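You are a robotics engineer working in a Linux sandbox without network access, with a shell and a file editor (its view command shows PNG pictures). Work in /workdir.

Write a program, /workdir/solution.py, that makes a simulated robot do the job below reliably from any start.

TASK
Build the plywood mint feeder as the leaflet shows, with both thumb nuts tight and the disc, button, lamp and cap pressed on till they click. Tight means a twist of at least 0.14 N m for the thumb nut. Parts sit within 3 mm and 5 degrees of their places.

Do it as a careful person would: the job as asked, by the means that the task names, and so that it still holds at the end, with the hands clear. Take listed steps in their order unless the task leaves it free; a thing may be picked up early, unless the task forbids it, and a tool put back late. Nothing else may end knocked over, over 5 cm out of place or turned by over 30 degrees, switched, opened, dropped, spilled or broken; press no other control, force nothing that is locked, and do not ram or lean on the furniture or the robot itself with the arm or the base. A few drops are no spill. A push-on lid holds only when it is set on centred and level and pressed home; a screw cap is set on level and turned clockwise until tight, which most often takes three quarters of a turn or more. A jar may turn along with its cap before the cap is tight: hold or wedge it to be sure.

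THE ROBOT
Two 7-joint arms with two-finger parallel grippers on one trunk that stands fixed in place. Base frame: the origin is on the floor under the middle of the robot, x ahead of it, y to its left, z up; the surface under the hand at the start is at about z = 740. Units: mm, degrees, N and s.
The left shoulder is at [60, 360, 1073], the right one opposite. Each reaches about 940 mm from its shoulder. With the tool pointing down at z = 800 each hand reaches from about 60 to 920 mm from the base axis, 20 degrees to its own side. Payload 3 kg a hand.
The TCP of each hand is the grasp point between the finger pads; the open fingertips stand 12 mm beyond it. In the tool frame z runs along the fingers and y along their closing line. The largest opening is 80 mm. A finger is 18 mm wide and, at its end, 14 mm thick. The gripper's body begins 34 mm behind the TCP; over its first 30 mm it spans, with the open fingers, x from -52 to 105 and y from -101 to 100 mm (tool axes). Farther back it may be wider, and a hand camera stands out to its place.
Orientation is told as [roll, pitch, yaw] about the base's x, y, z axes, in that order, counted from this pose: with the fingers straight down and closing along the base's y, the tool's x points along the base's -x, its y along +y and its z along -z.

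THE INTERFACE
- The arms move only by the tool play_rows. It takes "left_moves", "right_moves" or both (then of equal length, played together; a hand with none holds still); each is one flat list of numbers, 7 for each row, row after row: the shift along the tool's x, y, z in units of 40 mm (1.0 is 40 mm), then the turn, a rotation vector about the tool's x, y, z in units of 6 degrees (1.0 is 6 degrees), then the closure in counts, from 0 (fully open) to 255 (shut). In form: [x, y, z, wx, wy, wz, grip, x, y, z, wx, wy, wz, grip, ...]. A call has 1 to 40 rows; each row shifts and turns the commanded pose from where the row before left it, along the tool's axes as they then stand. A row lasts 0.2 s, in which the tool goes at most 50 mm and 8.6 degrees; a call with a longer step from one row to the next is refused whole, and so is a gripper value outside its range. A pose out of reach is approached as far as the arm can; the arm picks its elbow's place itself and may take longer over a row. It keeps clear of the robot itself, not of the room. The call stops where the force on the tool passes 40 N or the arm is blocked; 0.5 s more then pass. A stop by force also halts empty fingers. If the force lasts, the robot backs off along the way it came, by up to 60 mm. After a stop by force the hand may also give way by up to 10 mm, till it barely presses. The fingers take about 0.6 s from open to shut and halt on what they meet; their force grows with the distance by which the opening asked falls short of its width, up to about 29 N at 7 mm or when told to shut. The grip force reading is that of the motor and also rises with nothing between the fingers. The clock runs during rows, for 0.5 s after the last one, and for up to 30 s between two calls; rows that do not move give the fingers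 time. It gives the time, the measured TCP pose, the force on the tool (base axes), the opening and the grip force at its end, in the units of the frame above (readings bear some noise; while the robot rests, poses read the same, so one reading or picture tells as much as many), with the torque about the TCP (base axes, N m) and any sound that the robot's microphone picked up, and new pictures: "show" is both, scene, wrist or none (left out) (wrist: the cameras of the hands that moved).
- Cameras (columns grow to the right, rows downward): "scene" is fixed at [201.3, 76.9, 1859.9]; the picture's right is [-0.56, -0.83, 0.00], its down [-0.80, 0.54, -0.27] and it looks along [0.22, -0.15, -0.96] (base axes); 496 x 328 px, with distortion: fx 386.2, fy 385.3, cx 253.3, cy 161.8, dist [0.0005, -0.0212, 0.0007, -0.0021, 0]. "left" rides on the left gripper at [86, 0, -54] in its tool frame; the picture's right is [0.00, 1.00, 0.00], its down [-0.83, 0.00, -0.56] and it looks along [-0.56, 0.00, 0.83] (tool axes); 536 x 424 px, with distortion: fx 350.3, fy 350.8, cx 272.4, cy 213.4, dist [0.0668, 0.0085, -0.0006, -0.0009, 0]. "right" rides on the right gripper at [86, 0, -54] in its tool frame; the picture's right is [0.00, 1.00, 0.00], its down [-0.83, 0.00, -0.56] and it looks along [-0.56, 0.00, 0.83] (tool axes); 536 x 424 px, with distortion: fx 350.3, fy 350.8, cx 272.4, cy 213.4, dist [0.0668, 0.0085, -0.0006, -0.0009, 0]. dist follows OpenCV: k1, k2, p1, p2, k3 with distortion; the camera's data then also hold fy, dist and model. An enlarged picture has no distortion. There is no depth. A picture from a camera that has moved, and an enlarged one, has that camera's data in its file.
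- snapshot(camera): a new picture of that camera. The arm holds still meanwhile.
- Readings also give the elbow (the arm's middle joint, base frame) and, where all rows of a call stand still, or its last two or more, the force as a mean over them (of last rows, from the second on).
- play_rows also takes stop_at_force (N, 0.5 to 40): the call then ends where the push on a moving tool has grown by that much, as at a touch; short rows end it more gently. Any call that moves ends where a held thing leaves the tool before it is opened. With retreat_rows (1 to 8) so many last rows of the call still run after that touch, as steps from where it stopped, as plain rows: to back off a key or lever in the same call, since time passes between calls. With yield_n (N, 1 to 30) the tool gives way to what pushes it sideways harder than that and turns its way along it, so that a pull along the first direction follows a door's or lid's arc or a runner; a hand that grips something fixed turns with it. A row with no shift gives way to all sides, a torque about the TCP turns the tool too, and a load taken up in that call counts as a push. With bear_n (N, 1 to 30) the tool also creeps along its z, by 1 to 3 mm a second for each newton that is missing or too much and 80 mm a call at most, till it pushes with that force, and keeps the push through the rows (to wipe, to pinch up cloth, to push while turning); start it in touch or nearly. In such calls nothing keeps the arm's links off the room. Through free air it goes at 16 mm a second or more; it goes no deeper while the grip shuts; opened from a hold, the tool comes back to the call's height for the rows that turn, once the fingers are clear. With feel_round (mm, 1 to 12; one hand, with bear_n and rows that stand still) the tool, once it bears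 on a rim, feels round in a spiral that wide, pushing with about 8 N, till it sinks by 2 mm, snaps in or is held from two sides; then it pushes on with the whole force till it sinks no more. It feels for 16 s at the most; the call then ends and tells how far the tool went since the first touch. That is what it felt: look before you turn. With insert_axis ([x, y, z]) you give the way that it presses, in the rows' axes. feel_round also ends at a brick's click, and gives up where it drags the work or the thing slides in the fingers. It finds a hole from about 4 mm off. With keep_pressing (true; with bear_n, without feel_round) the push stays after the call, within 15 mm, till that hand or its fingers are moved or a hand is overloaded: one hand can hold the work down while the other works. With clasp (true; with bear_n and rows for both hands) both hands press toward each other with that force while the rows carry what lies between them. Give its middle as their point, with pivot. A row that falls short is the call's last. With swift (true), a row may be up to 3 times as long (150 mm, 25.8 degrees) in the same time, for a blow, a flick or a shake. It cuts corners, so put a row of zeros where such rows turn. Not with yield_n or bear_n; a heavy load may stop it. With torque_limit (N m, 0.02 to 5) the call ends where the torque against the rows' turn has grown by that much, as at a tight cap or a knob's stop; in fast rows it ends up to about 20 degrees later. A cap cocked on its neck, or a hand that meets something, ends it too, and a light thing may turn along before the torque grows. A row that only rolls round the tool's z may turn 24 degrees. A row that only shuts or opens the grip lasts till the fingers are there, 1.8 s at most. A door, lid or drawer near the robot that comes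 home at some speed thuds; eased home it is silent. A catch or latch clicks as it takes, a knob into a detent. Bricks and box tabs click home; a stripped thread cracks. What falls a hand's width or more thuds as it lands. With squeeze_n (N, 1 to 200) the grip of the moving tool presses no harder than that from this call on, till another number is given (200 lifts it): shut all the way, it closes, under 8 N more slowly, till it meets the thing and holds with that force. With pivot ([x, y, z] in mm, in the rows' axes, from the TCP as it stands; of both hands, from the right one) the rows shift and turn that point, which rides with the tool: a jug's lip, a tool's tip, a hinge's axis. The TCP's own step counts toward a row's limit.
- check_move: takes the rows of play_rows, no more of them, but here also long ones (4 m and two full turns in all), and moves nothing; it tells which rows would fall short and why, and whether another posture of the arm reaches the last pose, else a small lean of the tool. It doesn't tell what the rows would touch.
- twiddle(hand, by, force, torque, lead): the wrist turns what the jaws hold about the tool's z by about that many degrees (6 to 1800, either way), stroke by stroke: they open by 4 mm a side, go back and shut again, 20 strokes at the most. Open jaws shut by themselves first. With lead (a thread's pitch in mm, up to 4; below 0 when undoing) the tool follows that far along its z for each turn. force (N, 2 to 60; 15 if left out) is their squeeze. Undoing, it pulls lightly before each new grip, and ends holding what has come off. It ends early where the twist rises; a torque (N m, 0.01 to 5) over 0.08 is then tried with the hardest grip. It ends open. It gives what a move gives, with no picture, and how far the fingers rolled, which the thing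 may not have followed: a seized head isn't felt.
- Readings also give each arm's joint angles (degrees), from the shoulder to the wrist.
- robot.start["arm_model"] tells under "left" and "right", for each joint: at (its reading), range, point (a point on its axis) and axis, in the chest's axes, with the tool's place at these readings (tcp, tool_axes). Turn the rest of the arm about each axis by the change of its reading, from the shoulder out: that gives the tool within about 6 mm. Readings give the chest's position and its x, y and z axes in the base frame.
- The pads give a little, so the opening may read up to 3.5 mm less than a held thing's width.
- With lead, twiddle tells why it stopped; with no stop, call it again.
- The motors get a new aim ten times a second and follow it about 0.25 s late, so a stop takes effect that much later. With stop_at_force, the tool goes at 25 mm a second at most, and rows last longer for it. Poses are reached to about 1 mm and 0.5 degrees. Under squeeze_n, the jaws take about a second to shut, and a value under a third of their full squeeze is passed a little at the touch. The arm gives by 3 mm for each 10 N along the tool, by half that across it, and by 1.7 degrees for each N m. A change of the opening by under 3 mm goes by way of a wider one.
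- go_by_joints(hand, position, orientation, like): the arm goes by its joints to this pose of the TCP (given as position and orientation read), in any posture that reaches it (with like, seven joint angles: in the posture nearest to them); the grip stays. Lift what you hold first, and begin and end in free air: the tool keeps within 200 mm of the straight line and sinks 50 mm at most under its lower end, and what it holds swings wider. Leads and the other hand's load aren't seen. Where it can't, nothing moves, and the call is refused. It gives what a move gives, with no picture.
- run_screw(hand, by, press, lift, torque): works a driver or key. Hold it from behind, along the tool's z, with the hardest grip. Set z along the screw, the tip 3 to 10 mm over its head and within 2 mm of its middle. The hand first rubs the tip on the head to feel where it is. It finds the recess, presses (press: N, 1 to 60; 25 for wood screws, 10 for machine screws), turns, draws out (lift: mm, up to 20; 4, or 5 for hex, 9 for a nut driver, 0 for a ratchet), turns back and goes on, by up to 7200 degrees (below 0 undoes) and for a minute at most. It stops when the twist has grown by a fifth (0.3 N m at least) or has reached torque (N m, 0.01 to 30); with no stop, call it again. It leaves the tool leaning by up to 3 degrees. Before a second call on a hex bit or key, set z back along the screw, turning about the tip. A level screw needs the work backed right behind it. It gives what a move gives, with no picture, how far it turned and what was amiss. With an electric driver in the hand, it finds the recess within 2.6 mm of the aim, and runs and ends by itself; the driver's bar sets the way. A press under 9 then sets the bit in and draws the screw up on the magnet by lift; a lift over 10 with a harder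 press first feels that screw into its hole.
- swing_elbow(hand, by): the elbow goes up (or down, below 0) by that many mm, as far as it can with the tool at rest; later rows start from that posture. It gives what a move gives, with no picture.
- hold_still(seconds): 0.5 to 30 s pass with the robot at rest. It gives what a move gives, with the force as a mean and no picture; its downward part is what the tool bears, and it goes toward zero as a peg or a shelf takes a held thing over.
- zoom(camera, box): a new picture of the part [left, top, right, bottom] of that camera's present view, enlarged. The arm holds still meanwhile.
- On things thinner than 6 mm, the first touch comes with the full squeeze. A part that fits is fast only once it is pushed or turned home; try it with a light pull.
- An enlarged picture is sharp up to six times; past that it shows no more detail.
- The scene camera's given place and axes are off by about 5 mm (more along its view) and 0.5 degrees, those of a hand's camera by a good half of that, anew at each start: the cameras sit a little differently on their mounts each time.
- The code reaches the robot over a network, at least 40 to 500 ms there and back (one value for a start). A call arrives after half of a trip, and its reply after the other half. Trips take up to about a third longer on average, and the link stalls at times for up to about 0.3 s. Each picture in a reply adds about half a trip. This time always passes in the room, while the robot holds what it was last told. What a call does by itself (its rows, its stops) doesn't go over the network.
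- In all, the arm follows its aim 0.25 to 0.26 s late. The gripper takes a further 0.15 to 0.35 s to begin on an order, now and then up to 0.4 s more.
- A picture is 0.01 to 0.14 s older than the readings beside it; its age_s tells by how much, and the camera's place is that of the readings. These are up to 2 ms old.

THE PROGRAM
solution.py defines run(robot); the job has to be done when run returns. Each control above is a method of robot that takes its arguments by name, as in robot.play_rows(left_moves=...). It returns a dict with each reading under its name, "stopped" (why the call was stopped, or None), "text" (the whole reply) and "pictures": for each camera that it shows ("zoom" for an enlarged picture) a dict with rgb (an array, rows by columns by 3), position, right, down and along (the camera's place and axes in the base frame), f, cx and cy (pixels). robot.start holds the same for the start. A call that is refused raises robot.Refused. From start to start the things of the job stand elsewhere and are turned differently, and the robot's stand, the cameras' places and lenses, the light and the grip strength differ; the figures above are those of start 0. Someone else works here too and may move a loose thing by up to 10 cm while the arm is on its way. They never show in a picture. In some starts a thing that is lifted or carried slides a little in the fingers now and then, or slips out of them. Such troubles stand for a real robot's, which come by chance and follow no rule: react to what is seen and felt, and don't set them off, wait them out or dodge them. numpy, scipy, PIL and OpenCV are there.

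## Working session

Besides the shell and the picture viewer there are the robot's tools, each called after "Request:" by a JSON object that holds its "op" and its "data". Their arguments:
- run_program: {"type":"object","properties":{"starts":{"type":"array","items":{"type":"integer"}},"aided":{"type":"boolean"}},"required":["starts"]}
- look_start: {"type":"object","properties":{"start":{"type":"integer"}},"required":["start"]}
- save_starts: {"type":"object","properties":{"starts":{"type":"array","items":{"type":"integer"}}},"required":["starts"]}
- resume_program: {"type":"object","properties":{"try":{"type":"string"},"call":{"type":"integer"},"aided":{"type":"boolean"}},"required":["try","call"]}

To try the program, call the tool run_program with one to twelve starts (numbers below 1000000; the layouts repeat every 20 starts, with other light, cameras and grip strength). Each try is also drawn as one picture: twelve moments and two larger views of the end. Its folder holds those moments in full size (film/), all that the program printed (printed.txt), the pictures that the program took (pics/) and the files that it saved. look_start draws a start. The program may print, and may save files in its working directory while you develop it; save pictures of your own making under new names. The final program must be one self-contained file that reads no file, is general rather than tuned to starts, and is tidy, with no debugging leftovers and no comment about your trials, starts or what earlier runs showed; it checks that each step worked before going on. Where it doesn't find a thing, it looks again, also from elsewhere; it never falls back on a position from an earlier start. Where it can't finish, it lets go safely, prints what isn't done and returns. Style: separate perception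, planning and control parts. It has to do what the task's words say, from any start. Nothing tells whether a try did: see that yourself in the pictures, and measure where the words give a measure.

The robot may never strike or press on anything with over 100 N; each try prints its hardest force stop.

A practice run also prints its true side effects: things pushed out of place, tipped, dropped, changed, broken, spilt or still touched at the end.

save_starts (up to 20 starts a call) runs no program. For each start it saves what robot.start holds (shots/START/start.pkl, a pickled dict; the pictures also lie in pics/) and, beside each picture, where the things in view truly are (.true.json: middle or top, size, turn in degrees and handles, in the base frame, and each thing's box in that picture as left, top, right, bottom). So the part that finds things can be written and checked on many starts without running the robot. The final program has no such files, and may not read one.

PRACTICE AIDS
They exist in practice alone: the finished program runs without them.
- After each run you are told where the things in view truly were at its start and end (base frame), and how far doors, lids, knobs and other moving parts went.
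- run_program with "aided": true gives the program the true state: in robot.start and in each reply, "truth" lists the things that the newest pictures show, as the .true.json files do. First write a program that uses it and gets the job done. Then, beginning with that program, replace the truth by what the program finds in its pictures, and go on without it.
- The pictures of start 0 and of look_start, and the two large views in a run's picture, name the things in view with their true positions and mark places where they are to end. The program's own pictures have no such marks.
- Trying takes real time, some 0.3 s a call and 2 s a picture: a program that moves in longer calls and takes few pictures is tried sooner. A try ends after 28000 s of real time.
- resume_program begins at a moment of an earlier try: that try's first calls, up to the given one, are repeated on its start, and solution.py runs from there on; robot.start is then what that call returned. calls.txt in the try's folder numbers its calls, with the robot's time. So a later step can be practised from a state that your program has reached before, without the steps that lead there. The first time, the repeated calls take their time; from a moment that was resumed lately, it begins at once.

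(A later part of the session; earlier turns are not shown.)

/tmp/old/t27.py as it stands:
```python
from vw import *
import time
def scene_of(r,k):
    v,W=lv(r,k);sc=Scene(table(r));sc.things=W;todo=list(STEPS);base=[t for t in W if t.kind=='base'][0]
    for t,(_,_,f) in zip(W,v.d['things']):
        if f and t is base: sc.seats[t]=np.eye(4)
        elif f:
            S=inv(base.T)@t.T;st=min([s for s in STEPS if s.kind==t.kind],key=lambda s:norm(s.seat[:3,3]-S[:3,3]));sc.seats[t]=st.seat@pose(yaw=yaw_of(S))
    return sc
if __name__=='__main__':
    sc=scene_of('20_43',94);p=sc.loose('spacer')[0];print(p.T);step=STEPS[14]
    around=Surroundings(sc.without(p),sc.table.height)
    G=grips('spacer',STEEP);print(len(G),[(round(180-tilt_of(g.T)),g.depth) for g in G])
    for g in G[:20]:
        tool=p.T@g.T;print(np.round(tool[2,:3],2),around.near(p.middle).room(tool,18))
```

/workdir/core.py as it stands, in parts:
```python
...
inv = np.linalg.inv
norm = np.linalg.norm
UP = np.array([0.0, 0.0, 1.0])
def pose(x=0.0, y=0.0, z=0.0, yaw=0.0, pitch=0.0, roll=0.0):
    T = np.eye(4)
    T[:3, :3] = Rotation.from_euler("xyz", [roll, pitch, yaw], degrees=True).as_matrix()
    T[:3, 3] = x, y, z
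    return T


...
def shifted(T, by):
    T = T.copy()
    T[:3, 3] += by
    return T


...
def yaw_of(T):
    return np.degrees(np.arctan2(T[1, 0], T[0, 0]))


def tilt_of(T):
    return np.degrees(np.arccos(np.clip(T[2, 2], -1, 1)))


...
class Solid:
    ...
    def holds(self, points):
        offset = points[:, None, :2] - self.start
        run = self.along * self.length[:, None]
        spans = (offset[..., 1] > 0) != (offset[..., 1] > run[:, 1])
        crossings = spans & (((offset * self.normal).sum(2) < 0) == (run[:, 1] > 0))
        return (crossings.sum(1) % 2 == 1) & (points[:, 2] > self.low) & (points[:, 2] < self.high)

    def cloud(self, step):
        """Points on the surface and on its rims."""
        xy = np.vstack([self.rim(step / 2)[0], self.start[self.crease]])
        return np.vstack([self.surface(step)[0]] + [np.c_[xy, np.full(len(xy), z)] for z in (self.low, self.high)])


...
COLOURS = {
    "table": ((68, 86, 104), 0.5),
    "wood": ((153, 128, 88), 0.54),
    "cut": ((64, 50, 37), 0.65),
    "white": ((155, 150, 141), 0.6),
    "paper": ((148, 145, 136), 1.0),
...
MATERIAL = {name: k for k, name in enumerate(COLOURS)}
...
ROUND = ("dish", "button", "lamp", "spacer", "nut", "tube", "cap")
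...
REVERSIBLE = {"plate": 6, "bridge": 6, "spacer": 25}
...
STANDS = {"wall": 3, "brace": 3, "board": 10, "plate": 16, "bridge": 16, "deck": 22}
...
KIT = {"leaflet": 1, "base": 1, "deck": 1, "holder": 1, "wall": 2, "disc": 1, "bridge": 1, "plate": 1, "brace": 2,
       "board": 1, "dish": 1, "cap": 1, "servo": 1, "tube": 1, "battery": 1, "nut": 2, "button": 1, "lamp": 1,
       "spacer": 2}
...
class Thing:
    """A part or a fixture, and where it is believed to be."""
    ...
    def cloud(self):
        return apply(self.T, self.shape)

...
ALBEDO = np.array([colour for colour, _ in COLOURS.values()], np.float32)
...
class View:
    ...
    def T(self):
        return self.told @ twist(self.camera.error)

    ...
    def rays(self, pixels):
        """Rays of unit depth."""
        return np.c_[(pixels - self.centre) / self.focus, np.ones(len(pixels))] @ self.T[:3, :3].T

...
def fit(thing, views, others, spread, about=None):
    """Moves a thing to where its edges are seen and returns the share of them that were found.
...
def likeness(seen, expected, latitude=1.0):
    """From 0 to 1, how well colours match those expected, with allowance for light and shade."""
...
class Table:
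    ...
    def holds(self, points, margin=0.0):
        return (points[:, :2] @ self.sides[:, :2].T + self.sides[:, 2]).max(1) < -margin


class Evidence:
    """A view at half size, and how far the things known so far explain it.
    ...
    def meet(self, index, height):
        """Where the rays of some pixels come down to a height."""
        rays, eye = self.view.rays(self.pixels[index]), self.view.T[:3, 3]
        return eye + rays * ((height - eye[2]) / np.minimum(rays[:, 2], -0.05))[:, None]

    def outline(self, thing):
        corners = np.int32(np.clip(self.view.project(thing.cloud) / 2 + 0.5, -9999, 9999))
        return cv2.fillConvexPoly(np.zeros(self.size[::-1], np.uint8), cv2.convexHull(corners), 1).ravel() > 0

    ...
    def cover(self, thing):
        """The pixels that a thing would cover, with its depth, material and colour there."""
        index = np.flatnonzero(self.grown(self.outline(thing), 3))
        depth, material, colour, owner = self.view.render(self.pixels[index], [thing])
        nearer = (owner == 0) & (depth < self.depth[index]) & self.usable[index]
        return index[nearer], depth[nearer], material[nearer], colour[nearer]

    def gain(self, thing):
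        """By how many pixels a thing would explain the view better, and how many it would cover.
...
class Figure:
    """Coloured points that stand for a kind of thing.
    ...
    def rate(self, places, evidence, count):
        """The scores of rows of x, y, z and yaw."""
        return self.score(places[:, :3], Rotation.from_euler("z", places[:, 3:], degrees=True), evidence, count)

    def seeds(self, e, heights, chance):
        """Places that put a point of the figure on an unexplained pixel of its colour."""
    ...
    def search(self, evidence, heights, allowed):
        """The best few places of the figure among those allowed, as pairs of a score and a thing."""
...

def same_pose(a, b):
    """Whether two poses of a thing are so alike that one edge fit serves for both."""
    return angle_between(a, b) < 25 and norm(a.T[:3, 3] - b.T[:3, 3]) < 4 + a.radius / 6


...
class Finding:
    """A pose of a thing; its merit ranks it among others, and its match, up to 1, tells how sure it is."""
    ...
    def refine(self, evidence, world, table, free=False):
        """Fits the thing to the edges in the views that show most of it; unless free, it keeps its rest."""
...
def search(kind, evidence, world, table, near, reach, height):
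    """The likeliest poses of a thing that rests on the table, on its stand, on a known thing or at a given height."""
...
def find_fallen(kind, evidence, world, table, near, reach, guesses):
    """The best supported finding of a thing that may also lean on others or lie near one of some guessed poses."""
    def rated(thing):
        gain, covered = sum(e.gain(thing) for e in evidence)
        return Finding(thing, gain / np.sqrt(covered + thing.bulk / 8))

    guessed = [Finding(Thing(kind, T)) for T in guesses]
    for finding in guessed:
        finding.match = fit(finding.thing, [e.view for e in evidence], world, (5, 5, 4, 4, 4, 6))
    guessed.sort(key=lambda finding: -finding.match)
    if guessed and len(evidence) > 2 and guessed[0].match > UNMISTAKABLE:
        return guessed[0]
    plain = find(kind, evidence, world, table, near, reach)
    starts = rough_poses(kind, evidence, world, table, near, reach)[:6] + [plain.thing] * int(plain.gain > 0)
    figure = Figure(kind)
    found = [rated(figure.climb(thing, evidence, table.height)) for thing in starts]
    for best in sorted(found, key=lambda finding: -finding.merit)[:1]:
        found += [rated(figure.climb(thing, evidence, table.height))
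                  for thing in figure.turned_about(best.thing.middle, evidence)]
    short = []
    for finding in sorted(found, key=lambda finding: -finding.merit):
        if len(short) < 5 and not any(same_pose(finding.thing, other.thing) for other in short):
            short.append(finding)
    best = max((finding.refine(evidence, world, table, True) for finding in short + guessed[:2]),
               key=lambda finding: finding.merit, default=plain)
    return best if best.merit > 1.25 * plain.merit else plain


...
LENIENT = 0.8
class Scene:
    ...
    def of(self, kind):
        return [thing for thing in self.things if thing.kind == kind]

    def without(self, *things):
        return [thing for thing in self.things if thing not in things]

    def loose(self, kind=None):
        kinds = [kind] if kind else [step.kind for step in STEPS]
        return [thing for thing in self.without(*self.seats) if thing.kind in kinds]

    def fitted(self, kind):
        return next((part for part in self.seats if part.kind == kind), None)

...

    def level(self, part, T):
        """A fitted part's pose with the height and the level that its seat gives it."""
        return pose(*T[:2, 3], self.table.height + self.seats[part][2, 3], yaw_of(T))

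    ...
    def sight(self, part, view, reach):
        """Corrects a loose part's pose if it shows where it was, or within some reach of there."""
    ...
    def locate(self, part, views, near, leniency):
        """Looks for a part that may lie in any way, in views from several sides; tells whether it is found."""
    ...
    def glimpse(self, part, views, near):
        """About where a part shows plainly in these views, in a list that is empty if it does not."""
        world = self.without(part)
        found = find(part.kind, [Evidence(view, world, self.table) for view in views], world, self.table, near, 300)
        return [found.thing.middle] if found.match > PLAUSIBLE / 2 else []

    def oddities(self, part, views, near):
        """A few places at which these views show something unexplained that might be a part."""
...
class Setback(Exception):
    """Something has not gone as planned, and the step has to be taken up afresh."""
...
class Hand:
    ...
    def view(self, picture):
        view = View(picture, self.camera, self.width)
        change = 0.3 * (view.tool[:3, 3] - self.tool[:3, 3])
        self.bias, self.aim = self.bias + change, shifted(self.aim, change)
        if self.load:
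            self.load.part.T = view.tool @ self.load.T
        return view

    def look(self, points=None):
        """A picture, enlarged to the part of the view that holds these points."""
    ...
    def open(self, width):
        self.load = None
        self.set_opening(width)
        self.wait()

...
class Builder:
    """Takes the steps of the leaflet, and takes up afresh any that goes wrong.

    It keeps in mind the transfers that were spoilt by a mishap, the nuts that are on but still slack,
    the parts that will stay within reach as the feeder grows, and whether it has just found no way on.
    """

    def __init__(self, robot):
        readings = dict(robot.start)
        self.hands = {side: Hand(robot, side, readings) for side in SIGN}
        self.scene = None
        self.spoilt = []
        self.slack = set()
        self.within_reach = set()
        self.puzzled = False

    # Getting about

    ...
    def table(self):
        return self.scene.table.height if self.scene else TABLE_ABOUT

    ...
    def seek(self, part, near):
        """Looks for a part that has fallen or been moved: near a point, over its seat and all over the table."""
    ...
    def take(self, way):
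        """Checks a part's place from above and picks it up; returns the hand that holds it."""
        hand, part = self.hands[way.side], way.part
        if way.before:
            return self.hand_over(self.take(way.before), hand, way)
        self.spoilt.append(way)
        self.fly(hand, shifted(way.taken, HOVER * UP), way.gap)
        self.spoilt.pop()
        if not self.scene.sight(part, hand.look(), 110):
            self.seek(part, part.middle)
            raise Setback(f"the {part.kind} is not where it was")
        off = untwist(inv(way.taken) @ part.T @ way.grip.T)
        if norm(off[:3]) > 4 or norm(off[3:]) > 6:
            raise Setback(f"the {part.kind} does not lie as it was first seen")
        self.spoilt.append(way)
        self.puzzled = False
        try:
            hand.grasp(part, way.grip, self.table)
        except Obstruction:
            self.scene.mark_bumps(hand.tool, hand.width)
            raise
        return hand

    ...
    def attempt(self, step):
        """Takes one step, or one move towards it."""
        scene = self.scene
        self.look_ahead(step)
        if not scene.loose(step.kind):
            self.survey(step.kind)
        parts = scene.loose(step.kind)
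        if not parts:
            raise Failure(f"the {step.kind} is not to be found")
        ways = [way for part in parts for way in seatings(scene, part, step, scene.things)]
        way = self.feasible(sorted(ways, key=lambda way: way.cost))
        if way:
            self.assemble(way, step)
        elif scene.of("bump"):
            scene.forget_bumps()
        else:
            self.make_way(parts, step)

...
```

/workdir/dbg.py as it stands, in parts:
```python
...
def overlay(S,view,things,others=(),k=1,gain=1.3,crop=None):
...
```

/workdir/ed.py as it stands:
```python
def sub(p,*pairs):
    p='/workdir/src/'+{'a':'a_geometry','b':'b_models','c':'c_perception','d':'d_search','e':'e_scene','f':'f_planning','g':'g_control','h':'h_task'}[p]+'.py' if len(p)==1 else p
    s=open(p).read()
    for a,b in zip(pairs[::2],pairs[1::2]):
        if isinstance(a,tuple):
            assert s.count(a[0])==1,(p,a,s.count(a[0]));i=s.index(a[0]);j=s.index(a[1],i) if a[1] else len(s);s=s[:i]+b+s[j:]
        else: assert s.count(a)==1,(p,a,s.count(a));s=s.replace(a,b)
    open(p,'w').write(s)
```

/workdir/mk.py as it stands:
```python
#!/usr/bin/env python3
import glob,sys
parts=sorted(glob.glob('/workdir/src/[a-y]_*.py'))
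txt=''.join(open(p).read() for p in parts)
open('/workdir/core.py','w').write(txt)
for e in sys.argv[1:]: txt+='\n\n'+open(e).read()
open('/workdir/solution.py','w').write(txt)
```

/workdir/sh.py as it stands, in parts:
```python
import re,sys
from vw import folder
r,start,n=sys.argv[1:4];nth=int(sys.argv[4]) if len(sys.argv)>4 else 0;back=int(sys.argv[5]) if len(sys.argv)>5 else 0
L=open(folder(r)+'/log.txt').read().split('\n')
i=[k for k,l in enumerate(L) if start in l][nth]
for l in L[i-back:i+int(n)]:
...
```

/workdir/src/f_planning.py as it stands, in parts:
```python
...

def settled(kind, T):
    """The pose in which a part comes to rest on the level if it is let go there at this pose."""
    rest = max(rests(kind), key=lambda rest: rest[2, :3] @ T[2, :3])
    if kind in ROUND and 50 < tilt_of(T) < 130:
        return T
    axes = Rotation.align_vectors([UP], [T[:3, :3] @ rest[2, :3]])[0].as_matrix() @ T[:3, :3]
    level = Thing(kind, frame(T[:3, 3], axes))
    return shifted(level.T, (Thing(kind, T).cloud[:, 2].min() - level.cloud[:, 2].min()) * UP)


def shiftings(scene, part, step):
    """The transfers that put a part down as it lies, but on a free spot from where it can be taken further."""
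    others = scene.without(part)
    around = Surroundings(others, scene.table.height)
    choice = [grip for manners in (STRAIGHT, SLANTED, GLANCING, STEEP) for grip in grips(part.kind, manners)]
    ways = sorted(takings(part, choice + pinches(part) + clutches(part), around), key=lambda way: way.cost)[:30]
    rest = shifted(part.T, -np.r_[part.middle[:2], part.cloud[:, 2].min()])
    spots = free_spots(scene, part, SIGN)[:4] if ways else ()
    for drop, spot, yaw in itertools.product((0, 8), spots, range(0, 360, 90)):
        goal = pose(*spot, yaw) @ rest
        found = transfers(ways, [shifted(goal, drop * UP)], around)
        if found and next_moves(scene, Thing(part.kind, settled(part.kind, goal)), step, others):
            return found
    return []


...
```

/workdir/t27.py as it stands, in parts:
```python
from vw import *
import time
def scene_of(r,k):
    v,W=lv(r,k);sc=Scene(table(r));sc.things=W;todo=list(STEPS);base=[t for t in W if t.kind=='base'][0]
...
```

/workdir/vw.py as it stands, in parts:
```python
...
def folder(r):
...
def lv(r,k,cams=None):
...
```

```bash
cd /workdir && sed -n 305,358p src/f_planning.py; for f in runs/02[4-9]*/printed.txt runs/03[0-4]*/printed.txt; do n=$(grep -c "does not go home" $f); [ $n -gt 0 ] && echo $f $n $(tail -2 $f | head -1 | cut -c1-80); done; cat > t73.py <<'EOF'
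from t27 import *
r,k,kind=sys.argv[1],int(sys.argv[2]),sys.argv[3]
sc=scene_of(r,k+2);V=[lv(r,k+j)[0] for j in range(3)]
tr=[o for o in V[2].d['truth']]
print([(t.kind,t.T[:3,3].round(1),round(tilt_of(t.T))) for t in sc.of(kind)])
EOF
grep -n "locate(" runs/035_start200/log.txt | tail -3 | cut -c1-220;  grep -n "locate(" runs/035_start202/log.txt | tail -4 | cut -c1-220; grep -n "locate(disc" runs/035_start204/log.txt | cut -c1-220; grep -n "locate(" runs/035_start208/log.txt | tail -4 | cut -c1-220; grep -n "locate(" runs/035_start203/log.txt | tail -4 | cut -c1-220
```

```text
    "lamp": [((0, 0, 26), ANY_WAY, 15.8, 0), ((0, 0, 19.5), [0], 19.6, 3)],
    "disc": [((0, 0, 13), ANY_WAY, 21.9, 0)],
    "spacer": [((0, 0, 18), ANY_WAY, 12.9, 0)],
    "bridge": [*[((0, y, 4.8), [0], 40.1, abs(y) / 30) for y in (-25, 0, 25)],
               *[((0, y, 4.8), [90], 58, 1.5) for y in (-40, 40)]],
    "nut": [((0, 0, 9), ANY_WAY, 19.6, 0)],
    "tube": [((0, 0, 68), ANY_WAY, 27.9, 0)],
    "cap": [((0, 0, 7), ANY_WAY, 33.9, 0)],
}
# The same for a fallen part that one hand picks up for the other.  Without a heading, the closing line is its z.
PINCHES = {
    "dish": [((0, 0, 6), ANY_WAY, 51.8, 0)],
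    "battery": [*[((0, y, 6), [0], 26, 0) for y in (-12, 0, 15)], ((0, 0, 6), [90], 48, 2),
                ((0, 0, 8.7), [None], 17.5, 2)],
    "board": [*[((x, 0, 2.5), [90], 46, abs(x) / 30) for x in (-15, 0, 15)], ((-1, 0, 1.5), [0], 70, 2)],
    "wall": [((0, 0, 39.5), [None], 61, 0), *[((0, y, 81), [90], 51.7, 1) for y in (-41.15, 41.15)],
             *[((0, y, 0), [90], 20, 3) for y in (-36, 36)], *[((0, y, 25), [0], 6, 0) for y in (-45, 45)]],
    "brace": [*[((x, 0, 15), [None], 30, abs(x) / 40) for x in (-35, -20, 20, 35)],
              *[((x, 0, 10), [90], 6, 0) for x in (-35, 35)]],
    "plate": [((x, 0, 3), headings, width, 0) for x in (-35, 35) for headings, width in (([90], 42.2), ([None], 6))],
    "servo": [((0, 0, 8), [90], 19.6, 0), ((0, 0, 8), [0], 39.2, 1)],
    "button": [((0, 0, 4), ANY_WAY, 15.6, 0), ((0, 0, 15.6), [None], 31.2, 6)],
    "lamp": [((0, 0, 4), ANY_WAY, 15.6, 0), ((0, 0, 16), [None], 32, 6)],
    "spacer": [((0, 0, 1.5), ANY_WAY, 12.9, 0), ((0, 0, 12.5), [None], 25, 6)],
    "bridge": [((0, y, 3), headings, width, 0) for y in (-40, 40) for headings, width in (([0], 40.1), ([None], 6))],
    "nut": [((0, 0, 1.4), ANY_WAY, 12, 0), ((0, 0, 7), [None], 14, 6)],
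    "tube": [((0, 0, z), ANY_WAY, 27.9, 0) for z in (9, 42)],
    "cap": [((0, 0, 4), ANY_WAY, 33.9, 0), ((0, 0, 6), [None], 11.9, 6)],
}
# Sets of ways to come at a part: the lean of the fingers, and how far aside from their middle they hold it.
STRAIGHT = ((0, 0),)
SLANTED = tuple(itertools.product((-30, -15, 15, 30), [0]))
GLANCING = tuple(itertools.product((-40, -30, -20, -10, 0, 10, 20, 30, 40), (-5.5, 5.5)))
STEEP = tuple(itertools.product((-65, -60, -55, -50, -45, 45, 50, 55, 60, 65), (-4, 0, 4)))


def usable(grips):
    return sorted((grip for grip in grips if grip.gaps), key=lambda grip: grip.cost)


@functools.lru_cache(None)
def grips(kind, manners):
    """The grips of these manners on a part that leave the fingers clear of it.

    On flat sides, slanted fingers may also hold with their lower corners alone.
    """
    shape = Thing(kind, np.eye(4)).shape
    found = []
    for middle, headings, width, price in HOLDS[kind]:
        turns = [turn + side for turn in (headings[:1] if manners == STEEP else headings) for side in (90, 270)]
        for turn, (tilt, aside) in itertools.product(turns, manners):
            corner = [8.5 + 7 * np.tan(np.radians(abs(tilt)))] if manners == SLANTED and kind in FLAT_SIDED else []
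            for depth in (3, 6, 8.5, *corner):
                T = pose(*middle, turn, tilt) @ DOWN @ pose(aside, 0, -depth)
runs/027_start112/printed.txt 2 The feeder is built.
runs/032_start138/printed.txt 1 Stopped: no grip brings the lamp to its place. Not done: lamp, disc, spacer, sp
runs/032_start142/printed.txt 1 The feeder is built.
873:    > relocate(way[bridge left w58 gap66 room7.9 c3.7 lean0 (570.0 440.0 740.0 y30.0 t0.0)])
980:      = locate(nut(590.5 -467.8 740.0 y-106.6 t0.0), [3], [ 565.66 -274.39  776.  ], 0.00) -> True (565.0 -274.9 769.0 y96.2 t0.0)  cpu2.6
1147:      = locate(cap(660.8 321.0 740.0 y1.6 t0.0), [3], [684.76  40.39 745.95], 0.00) -> True (686.2 39.9 740.0 y-106.7 t0.0)  cpu3.3
496:      = locate(spacer(631.9 -461.9 740.0 y-4.1 t0.0), [3], [ 624.38 -204.7   752.5 ], 0.00) -> True (624.9 -204.8 740.0 y-49.2 t0.0)  cpu2.0
525:    > relocate(way[spacer right w13 gap25 room4.4 c2.3 lean0 (600.0 -520.0 740.0 y120.0 t0.0)])
600:      = locate(bridge(482.3 -39.9 756.0 y-180.0 t0.0), [3], [601.06 -19.95 746.  ], 0.00) -> True (607.8 -56.3 830.6 y-119.3 t12.4)  cpu8.0
620:        = locate(bridge(607.8 -56.3 830.6 y-119.3 t12.4), [3], [568.56 -50.22 759.  ], 0.00) -> True (625.0 0.3 768.4 y155.3 t22.6)  cpu5.9
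470:      = locate(disc(552.3 164.9 740.0 y-76.5 t0.0), [3], [483.85  34.8  828.45], 0.00) -> True (476.4 32.0 837.4 y-160.0 t0.3)  cpu7.1
440:      = locate(button(636.0 -433.2 740.0 y17.8 t0.0), [3], [494.84 -35.56 837.4 ], 0.00) -> False (636.0 -433.2 740.0 y17.8 t0.0)  cpu3.2
496:      = locate(button(516.8 -148.2 740.0 y149.9 t0.0), [3], [ 516.78 -148.15  755.6 ], 0.00) -> False (516.8 -148.2 740.0 y149.9 t0.0)  cpu1.0
516:        = locate(button(516.8 -148.2 740.0 y149.9 t0.0), [3], [495.77 -36.39 837.54], 0.00) -> False (516.8 -148.2 740.0 y149.9 t0.0)  cpu3.4
576:        = locate(button(517.7 -144.1 745.0 y98.5 t0.0), [3], [ 517.7  -144.15  760.6 ], 0.00) -> False (517.7 -144.1 745.0 y98.5 t0.0)  cpu0.9
819:      = locate(spacer(617.6 -323.7 740.0 y-26.9 t0.0), [3], [ 617.57 -323.66  752.5 ], 0.00) -> False (617.6 -323.7 740.0 y-26.9 t0.0)  cpu2.4
854:      = locate(spacer(352.6 -480.6 740.0 y25.6 t0.0), [3], [451.8  -97.35 852.4 ], 0.00) -> True (457.4 -122.2 837.8 y-90.6 t1.1)  cpu3.1
900:        = locate(spacer(617.6 -323.7 740.0 y-26.9 t0.0), [3], [ 565.1  -100.72  852.06], 0.00) -> False (617.6 -323.7 740.0 y-26.9 t0.0)  cpu5.2
956:        = locate(spacer(617.2 -287.6 740.0 y178.7 t0.0), [3], [ 617.2  -287.62  752.5 ], 0.00) -> False (617.2 -287.6 740.0 y178.7 t0.0)  cpu1.2
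```

```bash
cd /workdir && cat > t73.py <<'EOF'
from t27 import *
cases={'cap':('35_200',None,'cap',(684.76,40.39,745.95)),'bridge':('35_202',None,'bridge',(601.06,-19.95,746.)),'disc':('35_204',None,'disc',(483.85,34.8,828.45)),'button':('35_208',None,'button',(494.84,-35.56,837.4)),'spacer':('35_203',None,'spacer',(565.1,-100.72,852.06))}
import re
def case(name):
    r,_,kind,near=cases[name]
    L=open(folder(r)+'/log.txt').read().split('\n')
    i=[i for i,l in enumerate(L) if '= locate('+kind in l and ('%g'%near[0]) in l][0]
    m=[re.search(r'sight_feeder\(view(\d+)',l) for l in L[max(0,i-8):i]];m=[x for x in m if x];k=int(m[-1].group(1))
    sc=scene_of(r,k+2);V=[lv(r,k+j)[0] for j in range(3)]
    was=np.array(re.search(r'locate\(\w+\((\S+ \S+ \S+)',L[i]).group(1).split(),float)
    c=sc.loose(kind);p=min(c,key=lambda t:norm(t.T[:3,3]-was)) if c and (len(c)==KIT[kind]-sum(t.kind==kind for t in sc.seats)) else Thing(kind,np.eye(4))
    return sc,V,p,np.array(near),k
if __name__=='__main__':
  for name in sys.argv[1:]:
    sc,V,p,near,k=case(name)
    t=time.time();ok=sc.locate(p,V,near,0.)
    print(name,k,ok,p.T[:3,3].round(1),'yaw %.0f tilt %.0f'%(yaw_of(p.T),tilt_of(p.T)),'%.1fs'%(time.time()-t),flush=True)
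EOF
python3 - <<'EOF'
from ed import sub
sub('d','''        for k, thing in enumerate(things):
            if thing.kind in STANDS:
                self.excused[self.outline(thing) & (owner != k) & ~foreign] = self.THROUGH
''','''        height = view.T[2, 3] + view.rays(self.pixels)[:, 2] * self.depth
        for k, thing in enumerate(things):
            if thing.kind in STANDS:
                below = height < np.percentile(thing.cloud[:, 2], 90) - 1
                self.excused[self.outline(thing) & (owner != k) & below & ~foreign] = self.THROUGH
''')
EOF
python3 mk.py dev.py; (python3 t73.py button spacer cap &  python3 t73.py bridge disc; wait)
```

```text
button 72 False [ 636.  -433.2  740. ] yaw 18 tilt 0 2.8s
bridge 98 True [608.  -56.4 831.3] yaw -119 tilt 12 6.5s
spacer 145 True [559.3 -64.9 848.7] yaw -10 tilt 89 5.1s
cap 189 True [686.2  39.9 740. ] yaw 109 tilt 0 2.5s
disc 78 True [476.4  32.  837.4] yaw -86 tilt 0 5.7s
```

```bash
cd /workdir && python3 vw.py 35_208:68,72,73,74:button,deck 35_202:98,99:bridge && python3 sh.py 35_208 'locate(button' 12 0 14
```

```text
#257 542s R6 [493.5 -36.5 972.5] F[ 0.1 -0.3 0.3] w28.2
> seek(button(636.0 -433.2 740.0 y17.8 t0.0), [ 526.34 -127.44 760. ])
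> closer([ 526.34 -127.44 760. ], 400)
#258 544s R7 [ 559.4 -116. 1069.3] F[-0.2 0.8 0. ] w80.0
= find(button, , [ 526.34 -127.44 760. ], 300) -> Finding button(576.0 -272.5 748.2 y-92.6 t85.0) match 0.26
= glimpse(button(636.0 -433.2 740.0 y17.8 t0.0), [view68], [ 526.34 -127.44 760. ]) -> [1] [[ 560. -272. 750.]]
> look_round(button(636.0 -433.2 740.0 y17.8 t0.0), [ 560.42 -271.54 749.87])
#260 553s R36 [ 545.1 -258. 890.7] F[-0.6 0.4 -0.1] w80.0
#262 557s R15 [ 563.8 -268.1 891.8] F[ 0.1 -0.7 -0.6] w80.0
#264 561s R17 [ 574.1 -283.1 892. ] F[ 0.6 -0.1 1.1] w80.0
= sight_feeder(view69, 0.70) -> True deck(497.8 -112.8 831.7 y108.6 t0.0) 
= find(button, , [ 560.42 -271.54 749.87], 60) -> Finding button(0.0 0.0 0.0 y0.0 t0.0) match 0.00
= find_fallen(button, , [ 560.42 -271.54 749.87], 60, []) -> Finding button(0.0 0.0 0.0 y0.0 t0.0) match 0.00 edges 0.00
locate button, [3], [ 560.42 -271.54 749.87], 0.00) -> False (636.0 -433.2 740.0 y17.8 t0.0) 
< look_round False
> look_round(button(636.0 -433.2 740.0 y17.8 t0.0), [494.84 -35.56 837.4 ])
#266 568s R25 [476.8 -28.4 978.4] F[ 0.1 -0.4 0.3] w80.0
#268 572s R15 [497.4 -29.8 980.8] F[-1. -0.8 -0.5] w80.0
#270 576s R17 [512.1 -42.2 979.6] F[ 0.6 -0.1 -0.8] w80.0
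= sight_feeder(view72, 0.70) -> True deck(498.1 -112.6 832.0 y108.5 t0.0) 
= find(button, , [494.84 -35.56 837.4 ], 60) -> Finding button(0.0 0.0 0.0 y0.0 t0.0) match 0.00
= find_fallen(button, , [494.84 -35.56 837.4 ], 60, [15]) -> Finding button(0.0 0.0 0.0 y0.0 t0.0) match 0.00 edges 0.00
locate button, [3], [494.84 -35.56 837.4 ], 0.00) -> False (636.0 -433.2 740.0 y17.8 t0.0) 
< look_round False
> survey(button)
```

View /workdir/v/a.png

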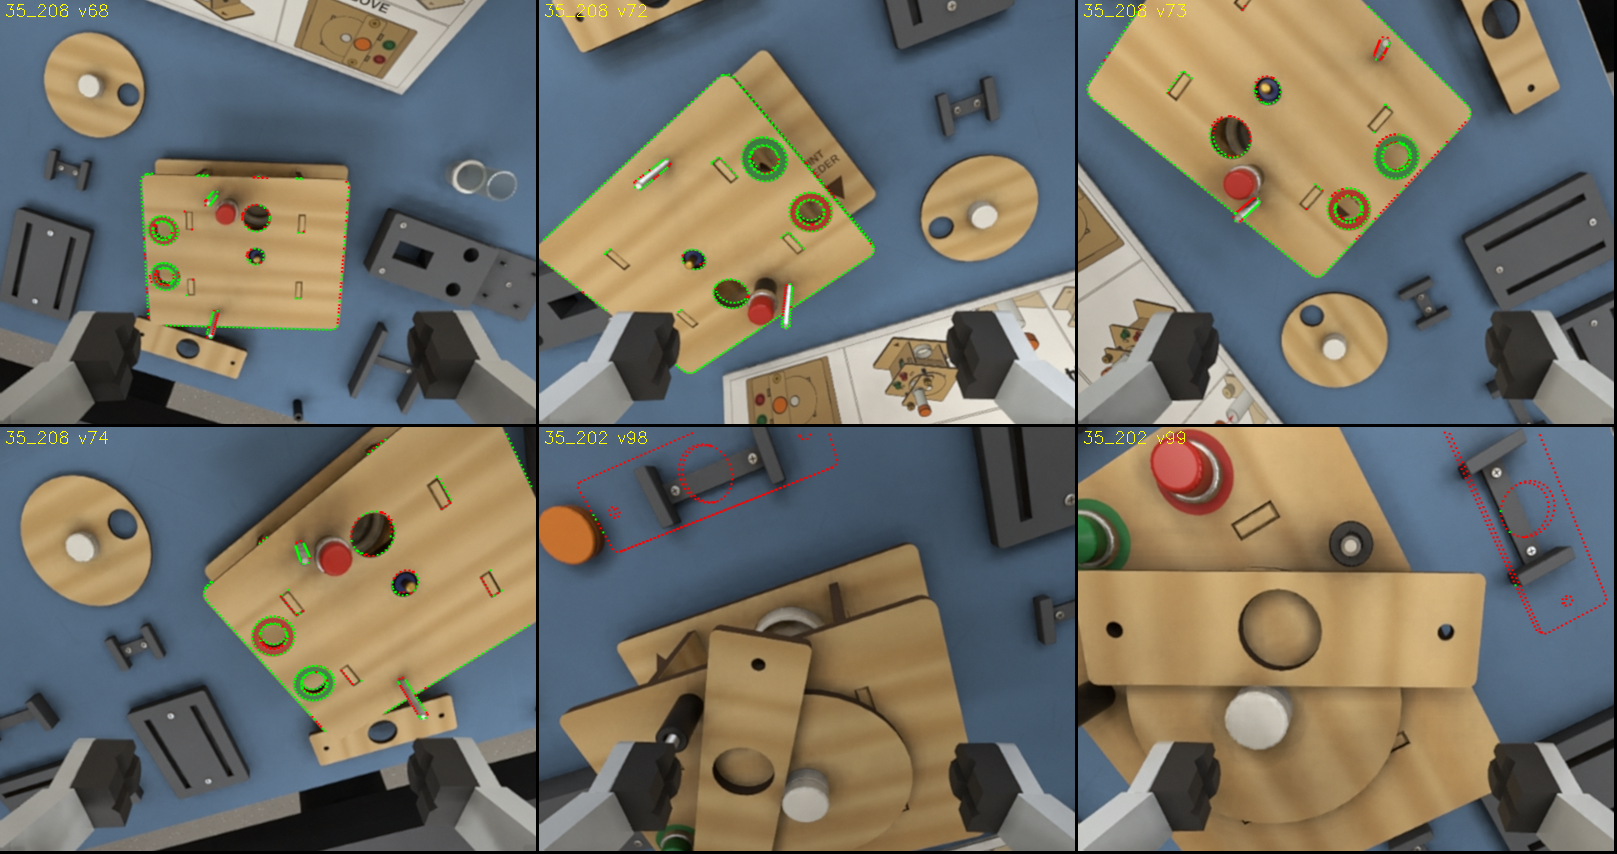

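```bash
cd /workdir && cat > t74.py <<'EOF'
from t73 import *
import core
def a():
    sc=scene_of('35_208',68);v=lv('35_208',68)[0];p=sc.loose('button')[0]
    g=sc.glimpse(p,[v],np.array([526.34,-127.44,760.]));print('glimpse',g)
    V=[lv('35_208',k)[0] for k in (72,73,74)];sc=scene_of('35_208',74);p=sc.loose('button')[0]
    print(sc.locate(p,V,g[0],0),p.T[:3,3],tilt_of(p.T))
def b():
    sc,V,p,near,k=case('cap');W=sc.without(p);E=[Evidence(v,W,sc.table) for v in V]
    for T in (pose(686.2,39.9,740),pose(686.2,39.9,751.9,roll=180)):
        f=Finding(Thing('cap',T)).refine(E,W,sc.table);print('cap',f.thing.T[:3,3].round(1),'edges %.2f gain %.0f merit %.2f odds %.2f'%(f.edges,f.gain,f.merit,f.odds))
        for v in V: print('   ',fit(Thing('cap',f.thing.T),[v],W,(.3,.3,0,0,0,0)))
def c():
    sc,V,p,near,k=case('disc');W=sc.without(p);E=[Evidence(v,W,sc.table) for v in V]
    for y in range(0,360,15):
        t=Thing('disc',pose(476.4,32,837.7,y));g=sum(e.gain(t)[0] for e in E);q=fit(t,V,W,(.5,.5,0,0,0,4));print(y,round(g),'%.2f'%q,round(yaw_of(t.T)))
def d():
    sc,V,p,near,k=case('bridge');W=sc.without(p);E=[Evidence(v,W,sc.table) for v in V]
    sc.locate(p,V,near,0);f=Finding(Thing('bridge',p.T)).refine(E,W,sc.table,True);print(f.thing.T[:3,3],f.edges,f.gain,f.merit,f.match)
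    for z in range(825,860,4):
        f=Finding(Thing('bridge',pose(*p.T[:2,3],z,yaw_of(p.T)))).refine(E,W,sc.table,True);print(z,f.thing.T[:3,3].round(1),tilt_of(f.thing.T).round(),'edges %.2f gain %.0f merit %.2f match %.2f'%(f.edges,f.gain,f.merit,f.match))
for n in sys.argv[1]: globals()[n]()
EOF
(python3 t74.py abc > o1.txt 2>&1 & python3 t74.py d > o2.txt 2>&1; wait); cat o1.txt o2.txt
```

```text
glimpse []
Traceback (most recent call last):
  File "/workdir/t74.py", line 22, in <module>
    for n in sys.argv[1]: globals()[n]()
                          ~~~~~~~~~~~~^^
  File "/workdir/t74.py", line 7, in a
    print(sc.locate(p,V,g[0],0),p.T[:3,3],tilt_of(p.T))
                        ~^^^
IndexError: list index out of range
[609.04 -57.52 837.21] 0.7311032442589864 869.5569756315655 11.595902073051784 0.7311032442589864
825 [608.7 -57.7 836.3] 7.0 edges 0.72 gain 846 merit 11.25 match 0.72
829 [609.6 -57.5 840.7] 3.0 edges 0.56 gain 1062 merit 7.70 match 0.56
833 [609.7 -57.7 843.6] 1.0 edges 0.78 gain 1199 merit 14.77 match 0.78
837 [609.6 -57.7 843.7] 0.0 edges 0.80 gain 1190 merit 15.02 match 0.80
841 [609.6 -57.7 843.8] 0.0 edges 0.81 gain 1186 merit 15.25 match 0.81
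845 [609.6 -57.7 843.8] 0.0 edges 0.81 gain 1187 merit 15.28 match 0.81
849 [609.6 -57.7 843.8] 0.0 edges 0.80 gain 1185 merit 15.00 match 0.80
853 [609.6 -57.7 843.8] 0.0 edges 0.80 gain 1184 merit 15.09 match 0.80
857 [609.6 -57.7 843.8] 0.0 edges 0.80 gain 1177 merit 15.02 match 0.80
```

```bash
cd /workdir && (python3 t74.py bc > o1.txt 2>&1 & cat > t75.py <<'EOF'
from t73 import *
sc=scene_of('35_208',68);v=lv('35_208',68)[0];p=sc.loose('button')[0];W=sc.without(p)
E=[Evidence(v,W,sc.table)]
cv2.imwrite('v/a.png',cv2.resize(np.uint8(255*E[0].known.reshape(E[0].size[::-1])),None,fx=2,fy=2))
for f in search('button',E,W,sc.table,np.array([526.34,-127.44,760.]),300,None)[:8]:
    m=f.merit;f.refine(E,W,sc.table);print(f.thing.T[:3,3].round(1),round(tilt_of(f.thing.T)),'m0 %.2f edges %.2f gain %.0f merit %.2f match %.2f'%(m,f.edges,f.gain,f.merit,f.match))
print(E[0].known.reshape(E[0].size[::-1])[102:112,108:118].round(2))
print([(t.kind,round(t.T[2,3])) for t in W])
EOF
python3 t75.py; wait); cat o1.txt
```

```text
[[0.88 0.86 0.8  0.37 0.25 0.25 0.25 0.34 0.75 0.78]
 [0.76 0.73 0.25 0.25 0.25 0.25 0.25 0.25 0.25 0.73]
 [0.74 0.25 0.25 0.25 0.25 0.25 0.25 0.25 0.25 0.25]
 [0.28 0.25 0.25 0.25 0.25 0.25 0.25 0.25 0.25 0.25]
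 [0.25 0.25 0.25 0.25 0.25 0.25 0.25 0.25 0.25 0.25]
 [0.25 0.25 0.25 0.25 0.25 0.25 0.25 0.25 0.25 0.25]
 [0.25 0.25 0.25 0.25 0.25 0.25 0.25 0.25 0.25 0.25]
 [0.25 0.25 0.25 0.25 0.25 0.25 0.25 0.25 0.25 0.25]
 [0.66 0.25 0.25 0.25 0.25 0.25 0.25 0.25 0.25 0.49]
 [1.   0.58 0.25 0.25 0.25 0.25 0.25 0.25 0.25 0.98]]
[('leaflet', 740), ('base', 740), ('deck', 832), ('deck riser', 740), ('holder', 740), ('wall', 744), ('wall', 744), ('wall rack', 740), ('disc', 740), ('bridge', 756), ('plate riser', 740), ('plate', 813), ('plate riser', 740), ('brace', 802), ('brace', 802), ('brace rack', 740), ('board', 757), ('board riser', 740), ('dish', 748), ('cap', 740), ('servo', 793), ('tube', 740), ('battery', 747), ('nut', 740), ('nut', 740), ('lamp', 740), ('spacer', 740), ('spacer', 740)]
cap [686.2  39.9 740. ] edges 0.82 gain 421 merit 9.56 odds 1.00
    0.9326072228588015
    0.9067847849544087
    0.6445846341065015
cap [685.9  39.9 751.9] edges 0.85 gain 462 merit 5.10 odds 0.45
    0.9274505647640489
    0.9302333472013706
    0.7547188193960618
0 4684 0.78 0
15 4683 0.78 15
30 4638 0.76 30
45 4546 0.75 44
60 4483 0.75 59
75 4531 0.77 75
90 4616 0.76 90
105 4660 0.79 104
120 4715 0.80 121
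135 4777 0.81 134
150 4903 0.82 149
165 5033 0.87 165
180 5030 0.86 180
195 5030 0.87 -165
210 5018 0.86 -149
225 5018 0.86 -134
240 5031 0.87 -121
255 5032 0.86 -104
270 5070 0.96 -85
285 4991 0.96 -85
300 4754 0.80 -60
315 4624 0.77 -44
330 4653 0.79 -31
345 4657 0.78 -14
```

```bash
cd /workdir && cp -r src bak/src_036a && python3 - <<'EOF'
from ed import sub
s=open('/workdir/src/f_planning.py').read()
i=s.index('def settled(kind, T):');j=s.index('def shiftings(')
settled=s[i:j]
sub('f',settled,'')
sub('d','def same_pose(a, b):',settled+'''def variants(thing):
    """Poses that colours hardly tell from that of a thing: turned over, turned round, or lying level."""
    kind, middle = thing.kind, pose(*thing.middle)
    level = Thing(kind, settled(kind, thing.T))
    rise = thing.cloud[:, 2].max() - level.cloud[:, 2].max()
    poses = [shifted(level.T, share * rise * UP) for share in (0, 0.5, 1) if rise > 5]
    if kind == "disc":
        poses += [thing.T @ pose(yaw=turn) for turn in range(15, 360, 15)]
    if kind in ROUND and kind not in REVERSIBLE and abs(thing.T[2, 2]) > 0.9:
        poses.append(middle @ pose(roll=180) @ inv(middle) @ thing.T)
    return [Thing(kind, T) for T in poses]


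def same_pose(a, b):''',
'''    return best if best.merit > 1.25 * plain.merit else plain
''','''    best = best if best.merit > 1.25 * plain.merit else plain
    others = [Finding(thing).refine(evidence, world, table, best is not plain)
              for thing in variants(best.thing) if best.gain > 0]
    return max(best, *others, best, key=lambda finding: finding.merit / finding.odds * (1 + 0.1 * (finding is best)))
''')
sub('h','''        self.spoilt.pop()
        if not self.scene.sight(part, hand.look(), 110):
            self.seek(part, part.middle)
            raise Setback(f"the {part.kind} is not where it was")
''','''        self.spoilt.pop()
        if not self.scene.sight(part, hand.look(), 110) and part is not self.hidden:
            middle = part.middle
            self.seek(part, middle)
            self.hidden = part if norm(part.middle - middle) < 3 else None
            raise Setback(f"the {part.kind} does not show where it was")
        self.hidden = None
''','''        self.puzzled = False

    # Getting about''','''        self.hidden = None
        self.puzzled = False

    # Getting about''',
'''    It keeps in mind the transfers that were spoilt by a mishap, the nuts that are on but still slack,
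    the parts that will stay within reach as the feeder grows, and whether it has just found no way on.
''','''    It keeps in mind the transfers that were spoilt by a mishap, the nuts that are on but still slack,
    the parts that will stay within reach as the feeder grows, a part that shows only from the side,
    and whether it has just found no way on.
''',
'''        parts = scene.loose(step.kind)
        if not parts:''','''        parts = [part for part in scene.loose(step.kind) if scene.touches_feeder(part)] or scene.loose(step.kind)
        if not parts:''')
sub('e','''    def level(self, part, T):''','''    def touches_feeder(self, part):
        return cKDTree(np.vstack([fitted.cloud for fitted in self.seats])).query(part.cloud)[0].min() < 4

    def level(self, part, T):''')
EOF
python3 mk.py dev.py; cat > t75.py <<'EOF'
from t73 import *
sc=scene_of('35_208',68);v=lv('35_208',68)[0];p=sc.loose('button')[0];W=sc.without(p)
E=[Evidence(v,W,sc.table)];e=E[0]
i=107*e.size[0]+113;P=e.meet(np.array([i]),837.7+31)[0];print(P,e.seen[i],likeness(e.seen[i],ALBEDO[MATERIAL['red']]))
t=Thing('button',pose(*P[:2],837.7));print(e.gain(t),sc.table.holds(P[None]))
F=Figure('button',pose());print(F.rate(np.array([[*P[:2],838,0.]]),E,60),F.rate(np.array([[*P[:2],838,0.]]),E,250))
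tops = sorted({round(thing.T[2, 3] + solid.high) for thing in W if tilt_of(thing.T) < 3 for solid in thing.solids if solid.at[2, 2] == 1});print(tops)
S=F.seeds(e,np.array(tops,float),np.random.default_rng(0));print(len(S));S=S[abs(S[:,2]-838)<.5];print(S[norm(S[:,:2]-P[:2],axis=1)<15].round(0))
ground = cKDTree(np.vstack([thing.cloud for thing in W]));print(ground.query([[*P[:2],838]]))
EOF
python3 t75.py > o1.txt & python3 t73.py cap bridge disc; wait; cat o1.txt
```

```text
cap 189 True [685.8  39.9 751.9] yaw -106 tilt 180 2.5s
bridge 98 True [609.6 -57.7 843.8] yaw -120 tilt 0 7.5s
disc 78 True [476.4  32.  837.4] yaw -86 tilt 0 14.7s
[537.21 -85.38 868.7 ] [140.52  44.88  35.68] 0.9495368
[ 20.4 126. ] [ True]
[-1.57] [0.28]
[741, 742, 743, 744, 745, 747, 748, 750, 751, 752, 753, 754, 756, 757, 758, 759, 761, 762, 763, 765, 766, 767, 768, 769, 770, 772, 819, 822, 825, 831, 835, 838, 845, 877]
759
[[ 534.  -89.  838.  -46.]
 [ 544.  -92.  838. -163.]
 [ 536.  -85.  838.  -34.]
 [ 539.  -88.  838.   31.]
 [ 540.  -74.  838. -159.]
 [ 533.  -82.  838. -108.]]
(array([0.72]), array([41425]))
```

```bash
cd /workdir && cat >> t75.py <<'EOF'
best=max(((e.gain(Thing('button',pose(P[0]+x,P[1]+y,837.7)))[0],x,y) for x in range(-10,11,2) for y in range(-10,11,2)));print(best)
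t=Thing('button',pose(P[0]+best[1],P[1]+best[2],837.7));f=Finding(t).refine(E,W,sc.table);print(t.T[:3,3],f.edges,f.gain,f.match)
print(F.rate(np.array([[*t.T[:3,3],0.]]),E,60),F.rate(np.array([[*t.T[:3,3],0.]]),E,250))
idx,d,m,c=e.cover(t)
for k in np.unique(m): print(list(COLOURS)[k],(m==k).sum(),e.seen[idx][m==k].mean(0).round(),c[m==k].mean(0).round(),likeness(e.seen[idx],c)[m==k].mean().round(2),e.known[idx][m==k].mean().round(2))
im=dbg.overlay(core,v,[t],W+[t],k=1);cv2.imwrite('v/a.png',cv2.resize(im[160:270,170:290],None,fx=6,fy=6))
EOF
python3 t75.py | tail -8
```

```text
 [ 533.  -82.  838. -108.]]
(array([0.72]), array([41425]))
(np.float64(25.26439704063145), -2, 0)
[536.23 -84.84 837.7 ] 0.7074536296408619 28.926985908035363 0.5471427160517731
[-0.73] [0.23]
black 7 [68. 54. 37.] [21. 22. 23.] 0.03 0.54
steel 33 [100.  78.  63.] [134. 129. 120.] 0.2 0.72
red 88 [130.  49.  39.] [125.  45.  39.] 0.82 0.26
```

View /workdir/v/a.png

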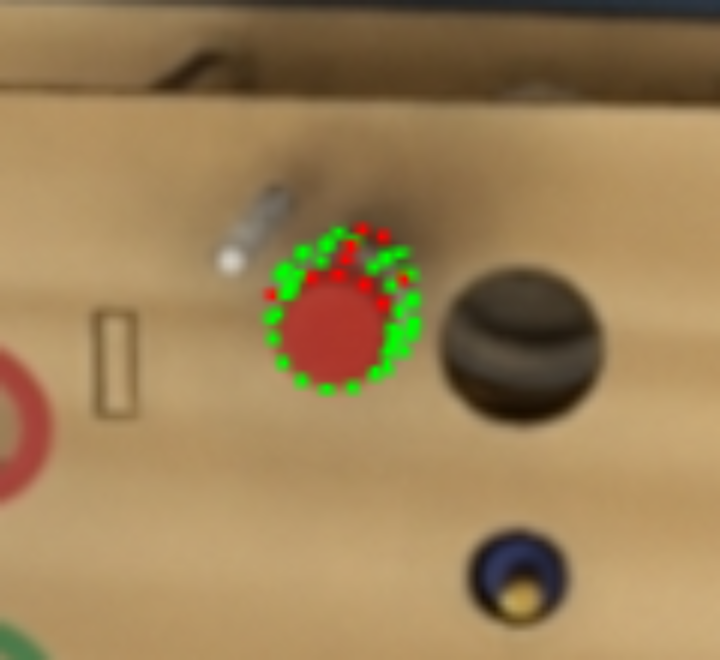

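```bash
cd /workdir && cat > t75.py <<'EOF'
from t73 import *
sc=scene_of('35_208',68);v=lv('35_208',68)[0];p=sc.loose('button')[0]
g=sc.oddities(p,[v],np.array([526.34,-127.44,760.]));print(np.round(g))
V=[lv('35_208',k)[0] for k in (72,73,74)];sc=scene_of('35_208',74);p=sc.loose('button')[0]
for len_ in (0,LENIENT): print(sc.locate(p,V,np.array([536,-85,850.]),len_),p.T[:3,3],tilt_of(p.T))
EOF
python3 t75.py; (timeout 500 python3 t60.py 0 > o1.txt 2>&1 & timeout 500 python3 t60.py 1 > o2.txt 2>&1; wait); cat o1.txt o2.txt | grep -c SAME;  cat o1.txt o2.txt | grep -v SAME | cut -c1-200
```

```text
[[ 529.  -84.  828.]
 [ 500. -350.  754.]]
True [536.03 -84.28 839.29] 0.5212034900649489
True [536.1  -84.2  839.43] 0.2321207269387506
43
022_start60 31 dish 60.0 old True [613.7  -8.4 739.9] new True (array([613.8,  -8.5, 760. ]), 180) DIFF
022_start70 27 dish 60.0 old True [765.2  50.2 740. ] new True (array([765.2,  50.1, 760.1]), 180) DIFF
022_start70 59 brace 60.0 old True [493.6 297.6 752. ] new True (array([531.8, 304.9, 743. ]), 0) DIFF
025_start48 108 nut 0.0 old True [ 410.  -616.6  740. ] new True (array([ 410.1, -616.7,  754. ]), 180) DIFF
022_start63 101 bridge 60.0 old True [509.3 247.9 755.7] new False  DIFF
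029_start129 59 servo 0.0 old False  new True (array([528.5,  26.6, 793. ]), 0) DIFF
```

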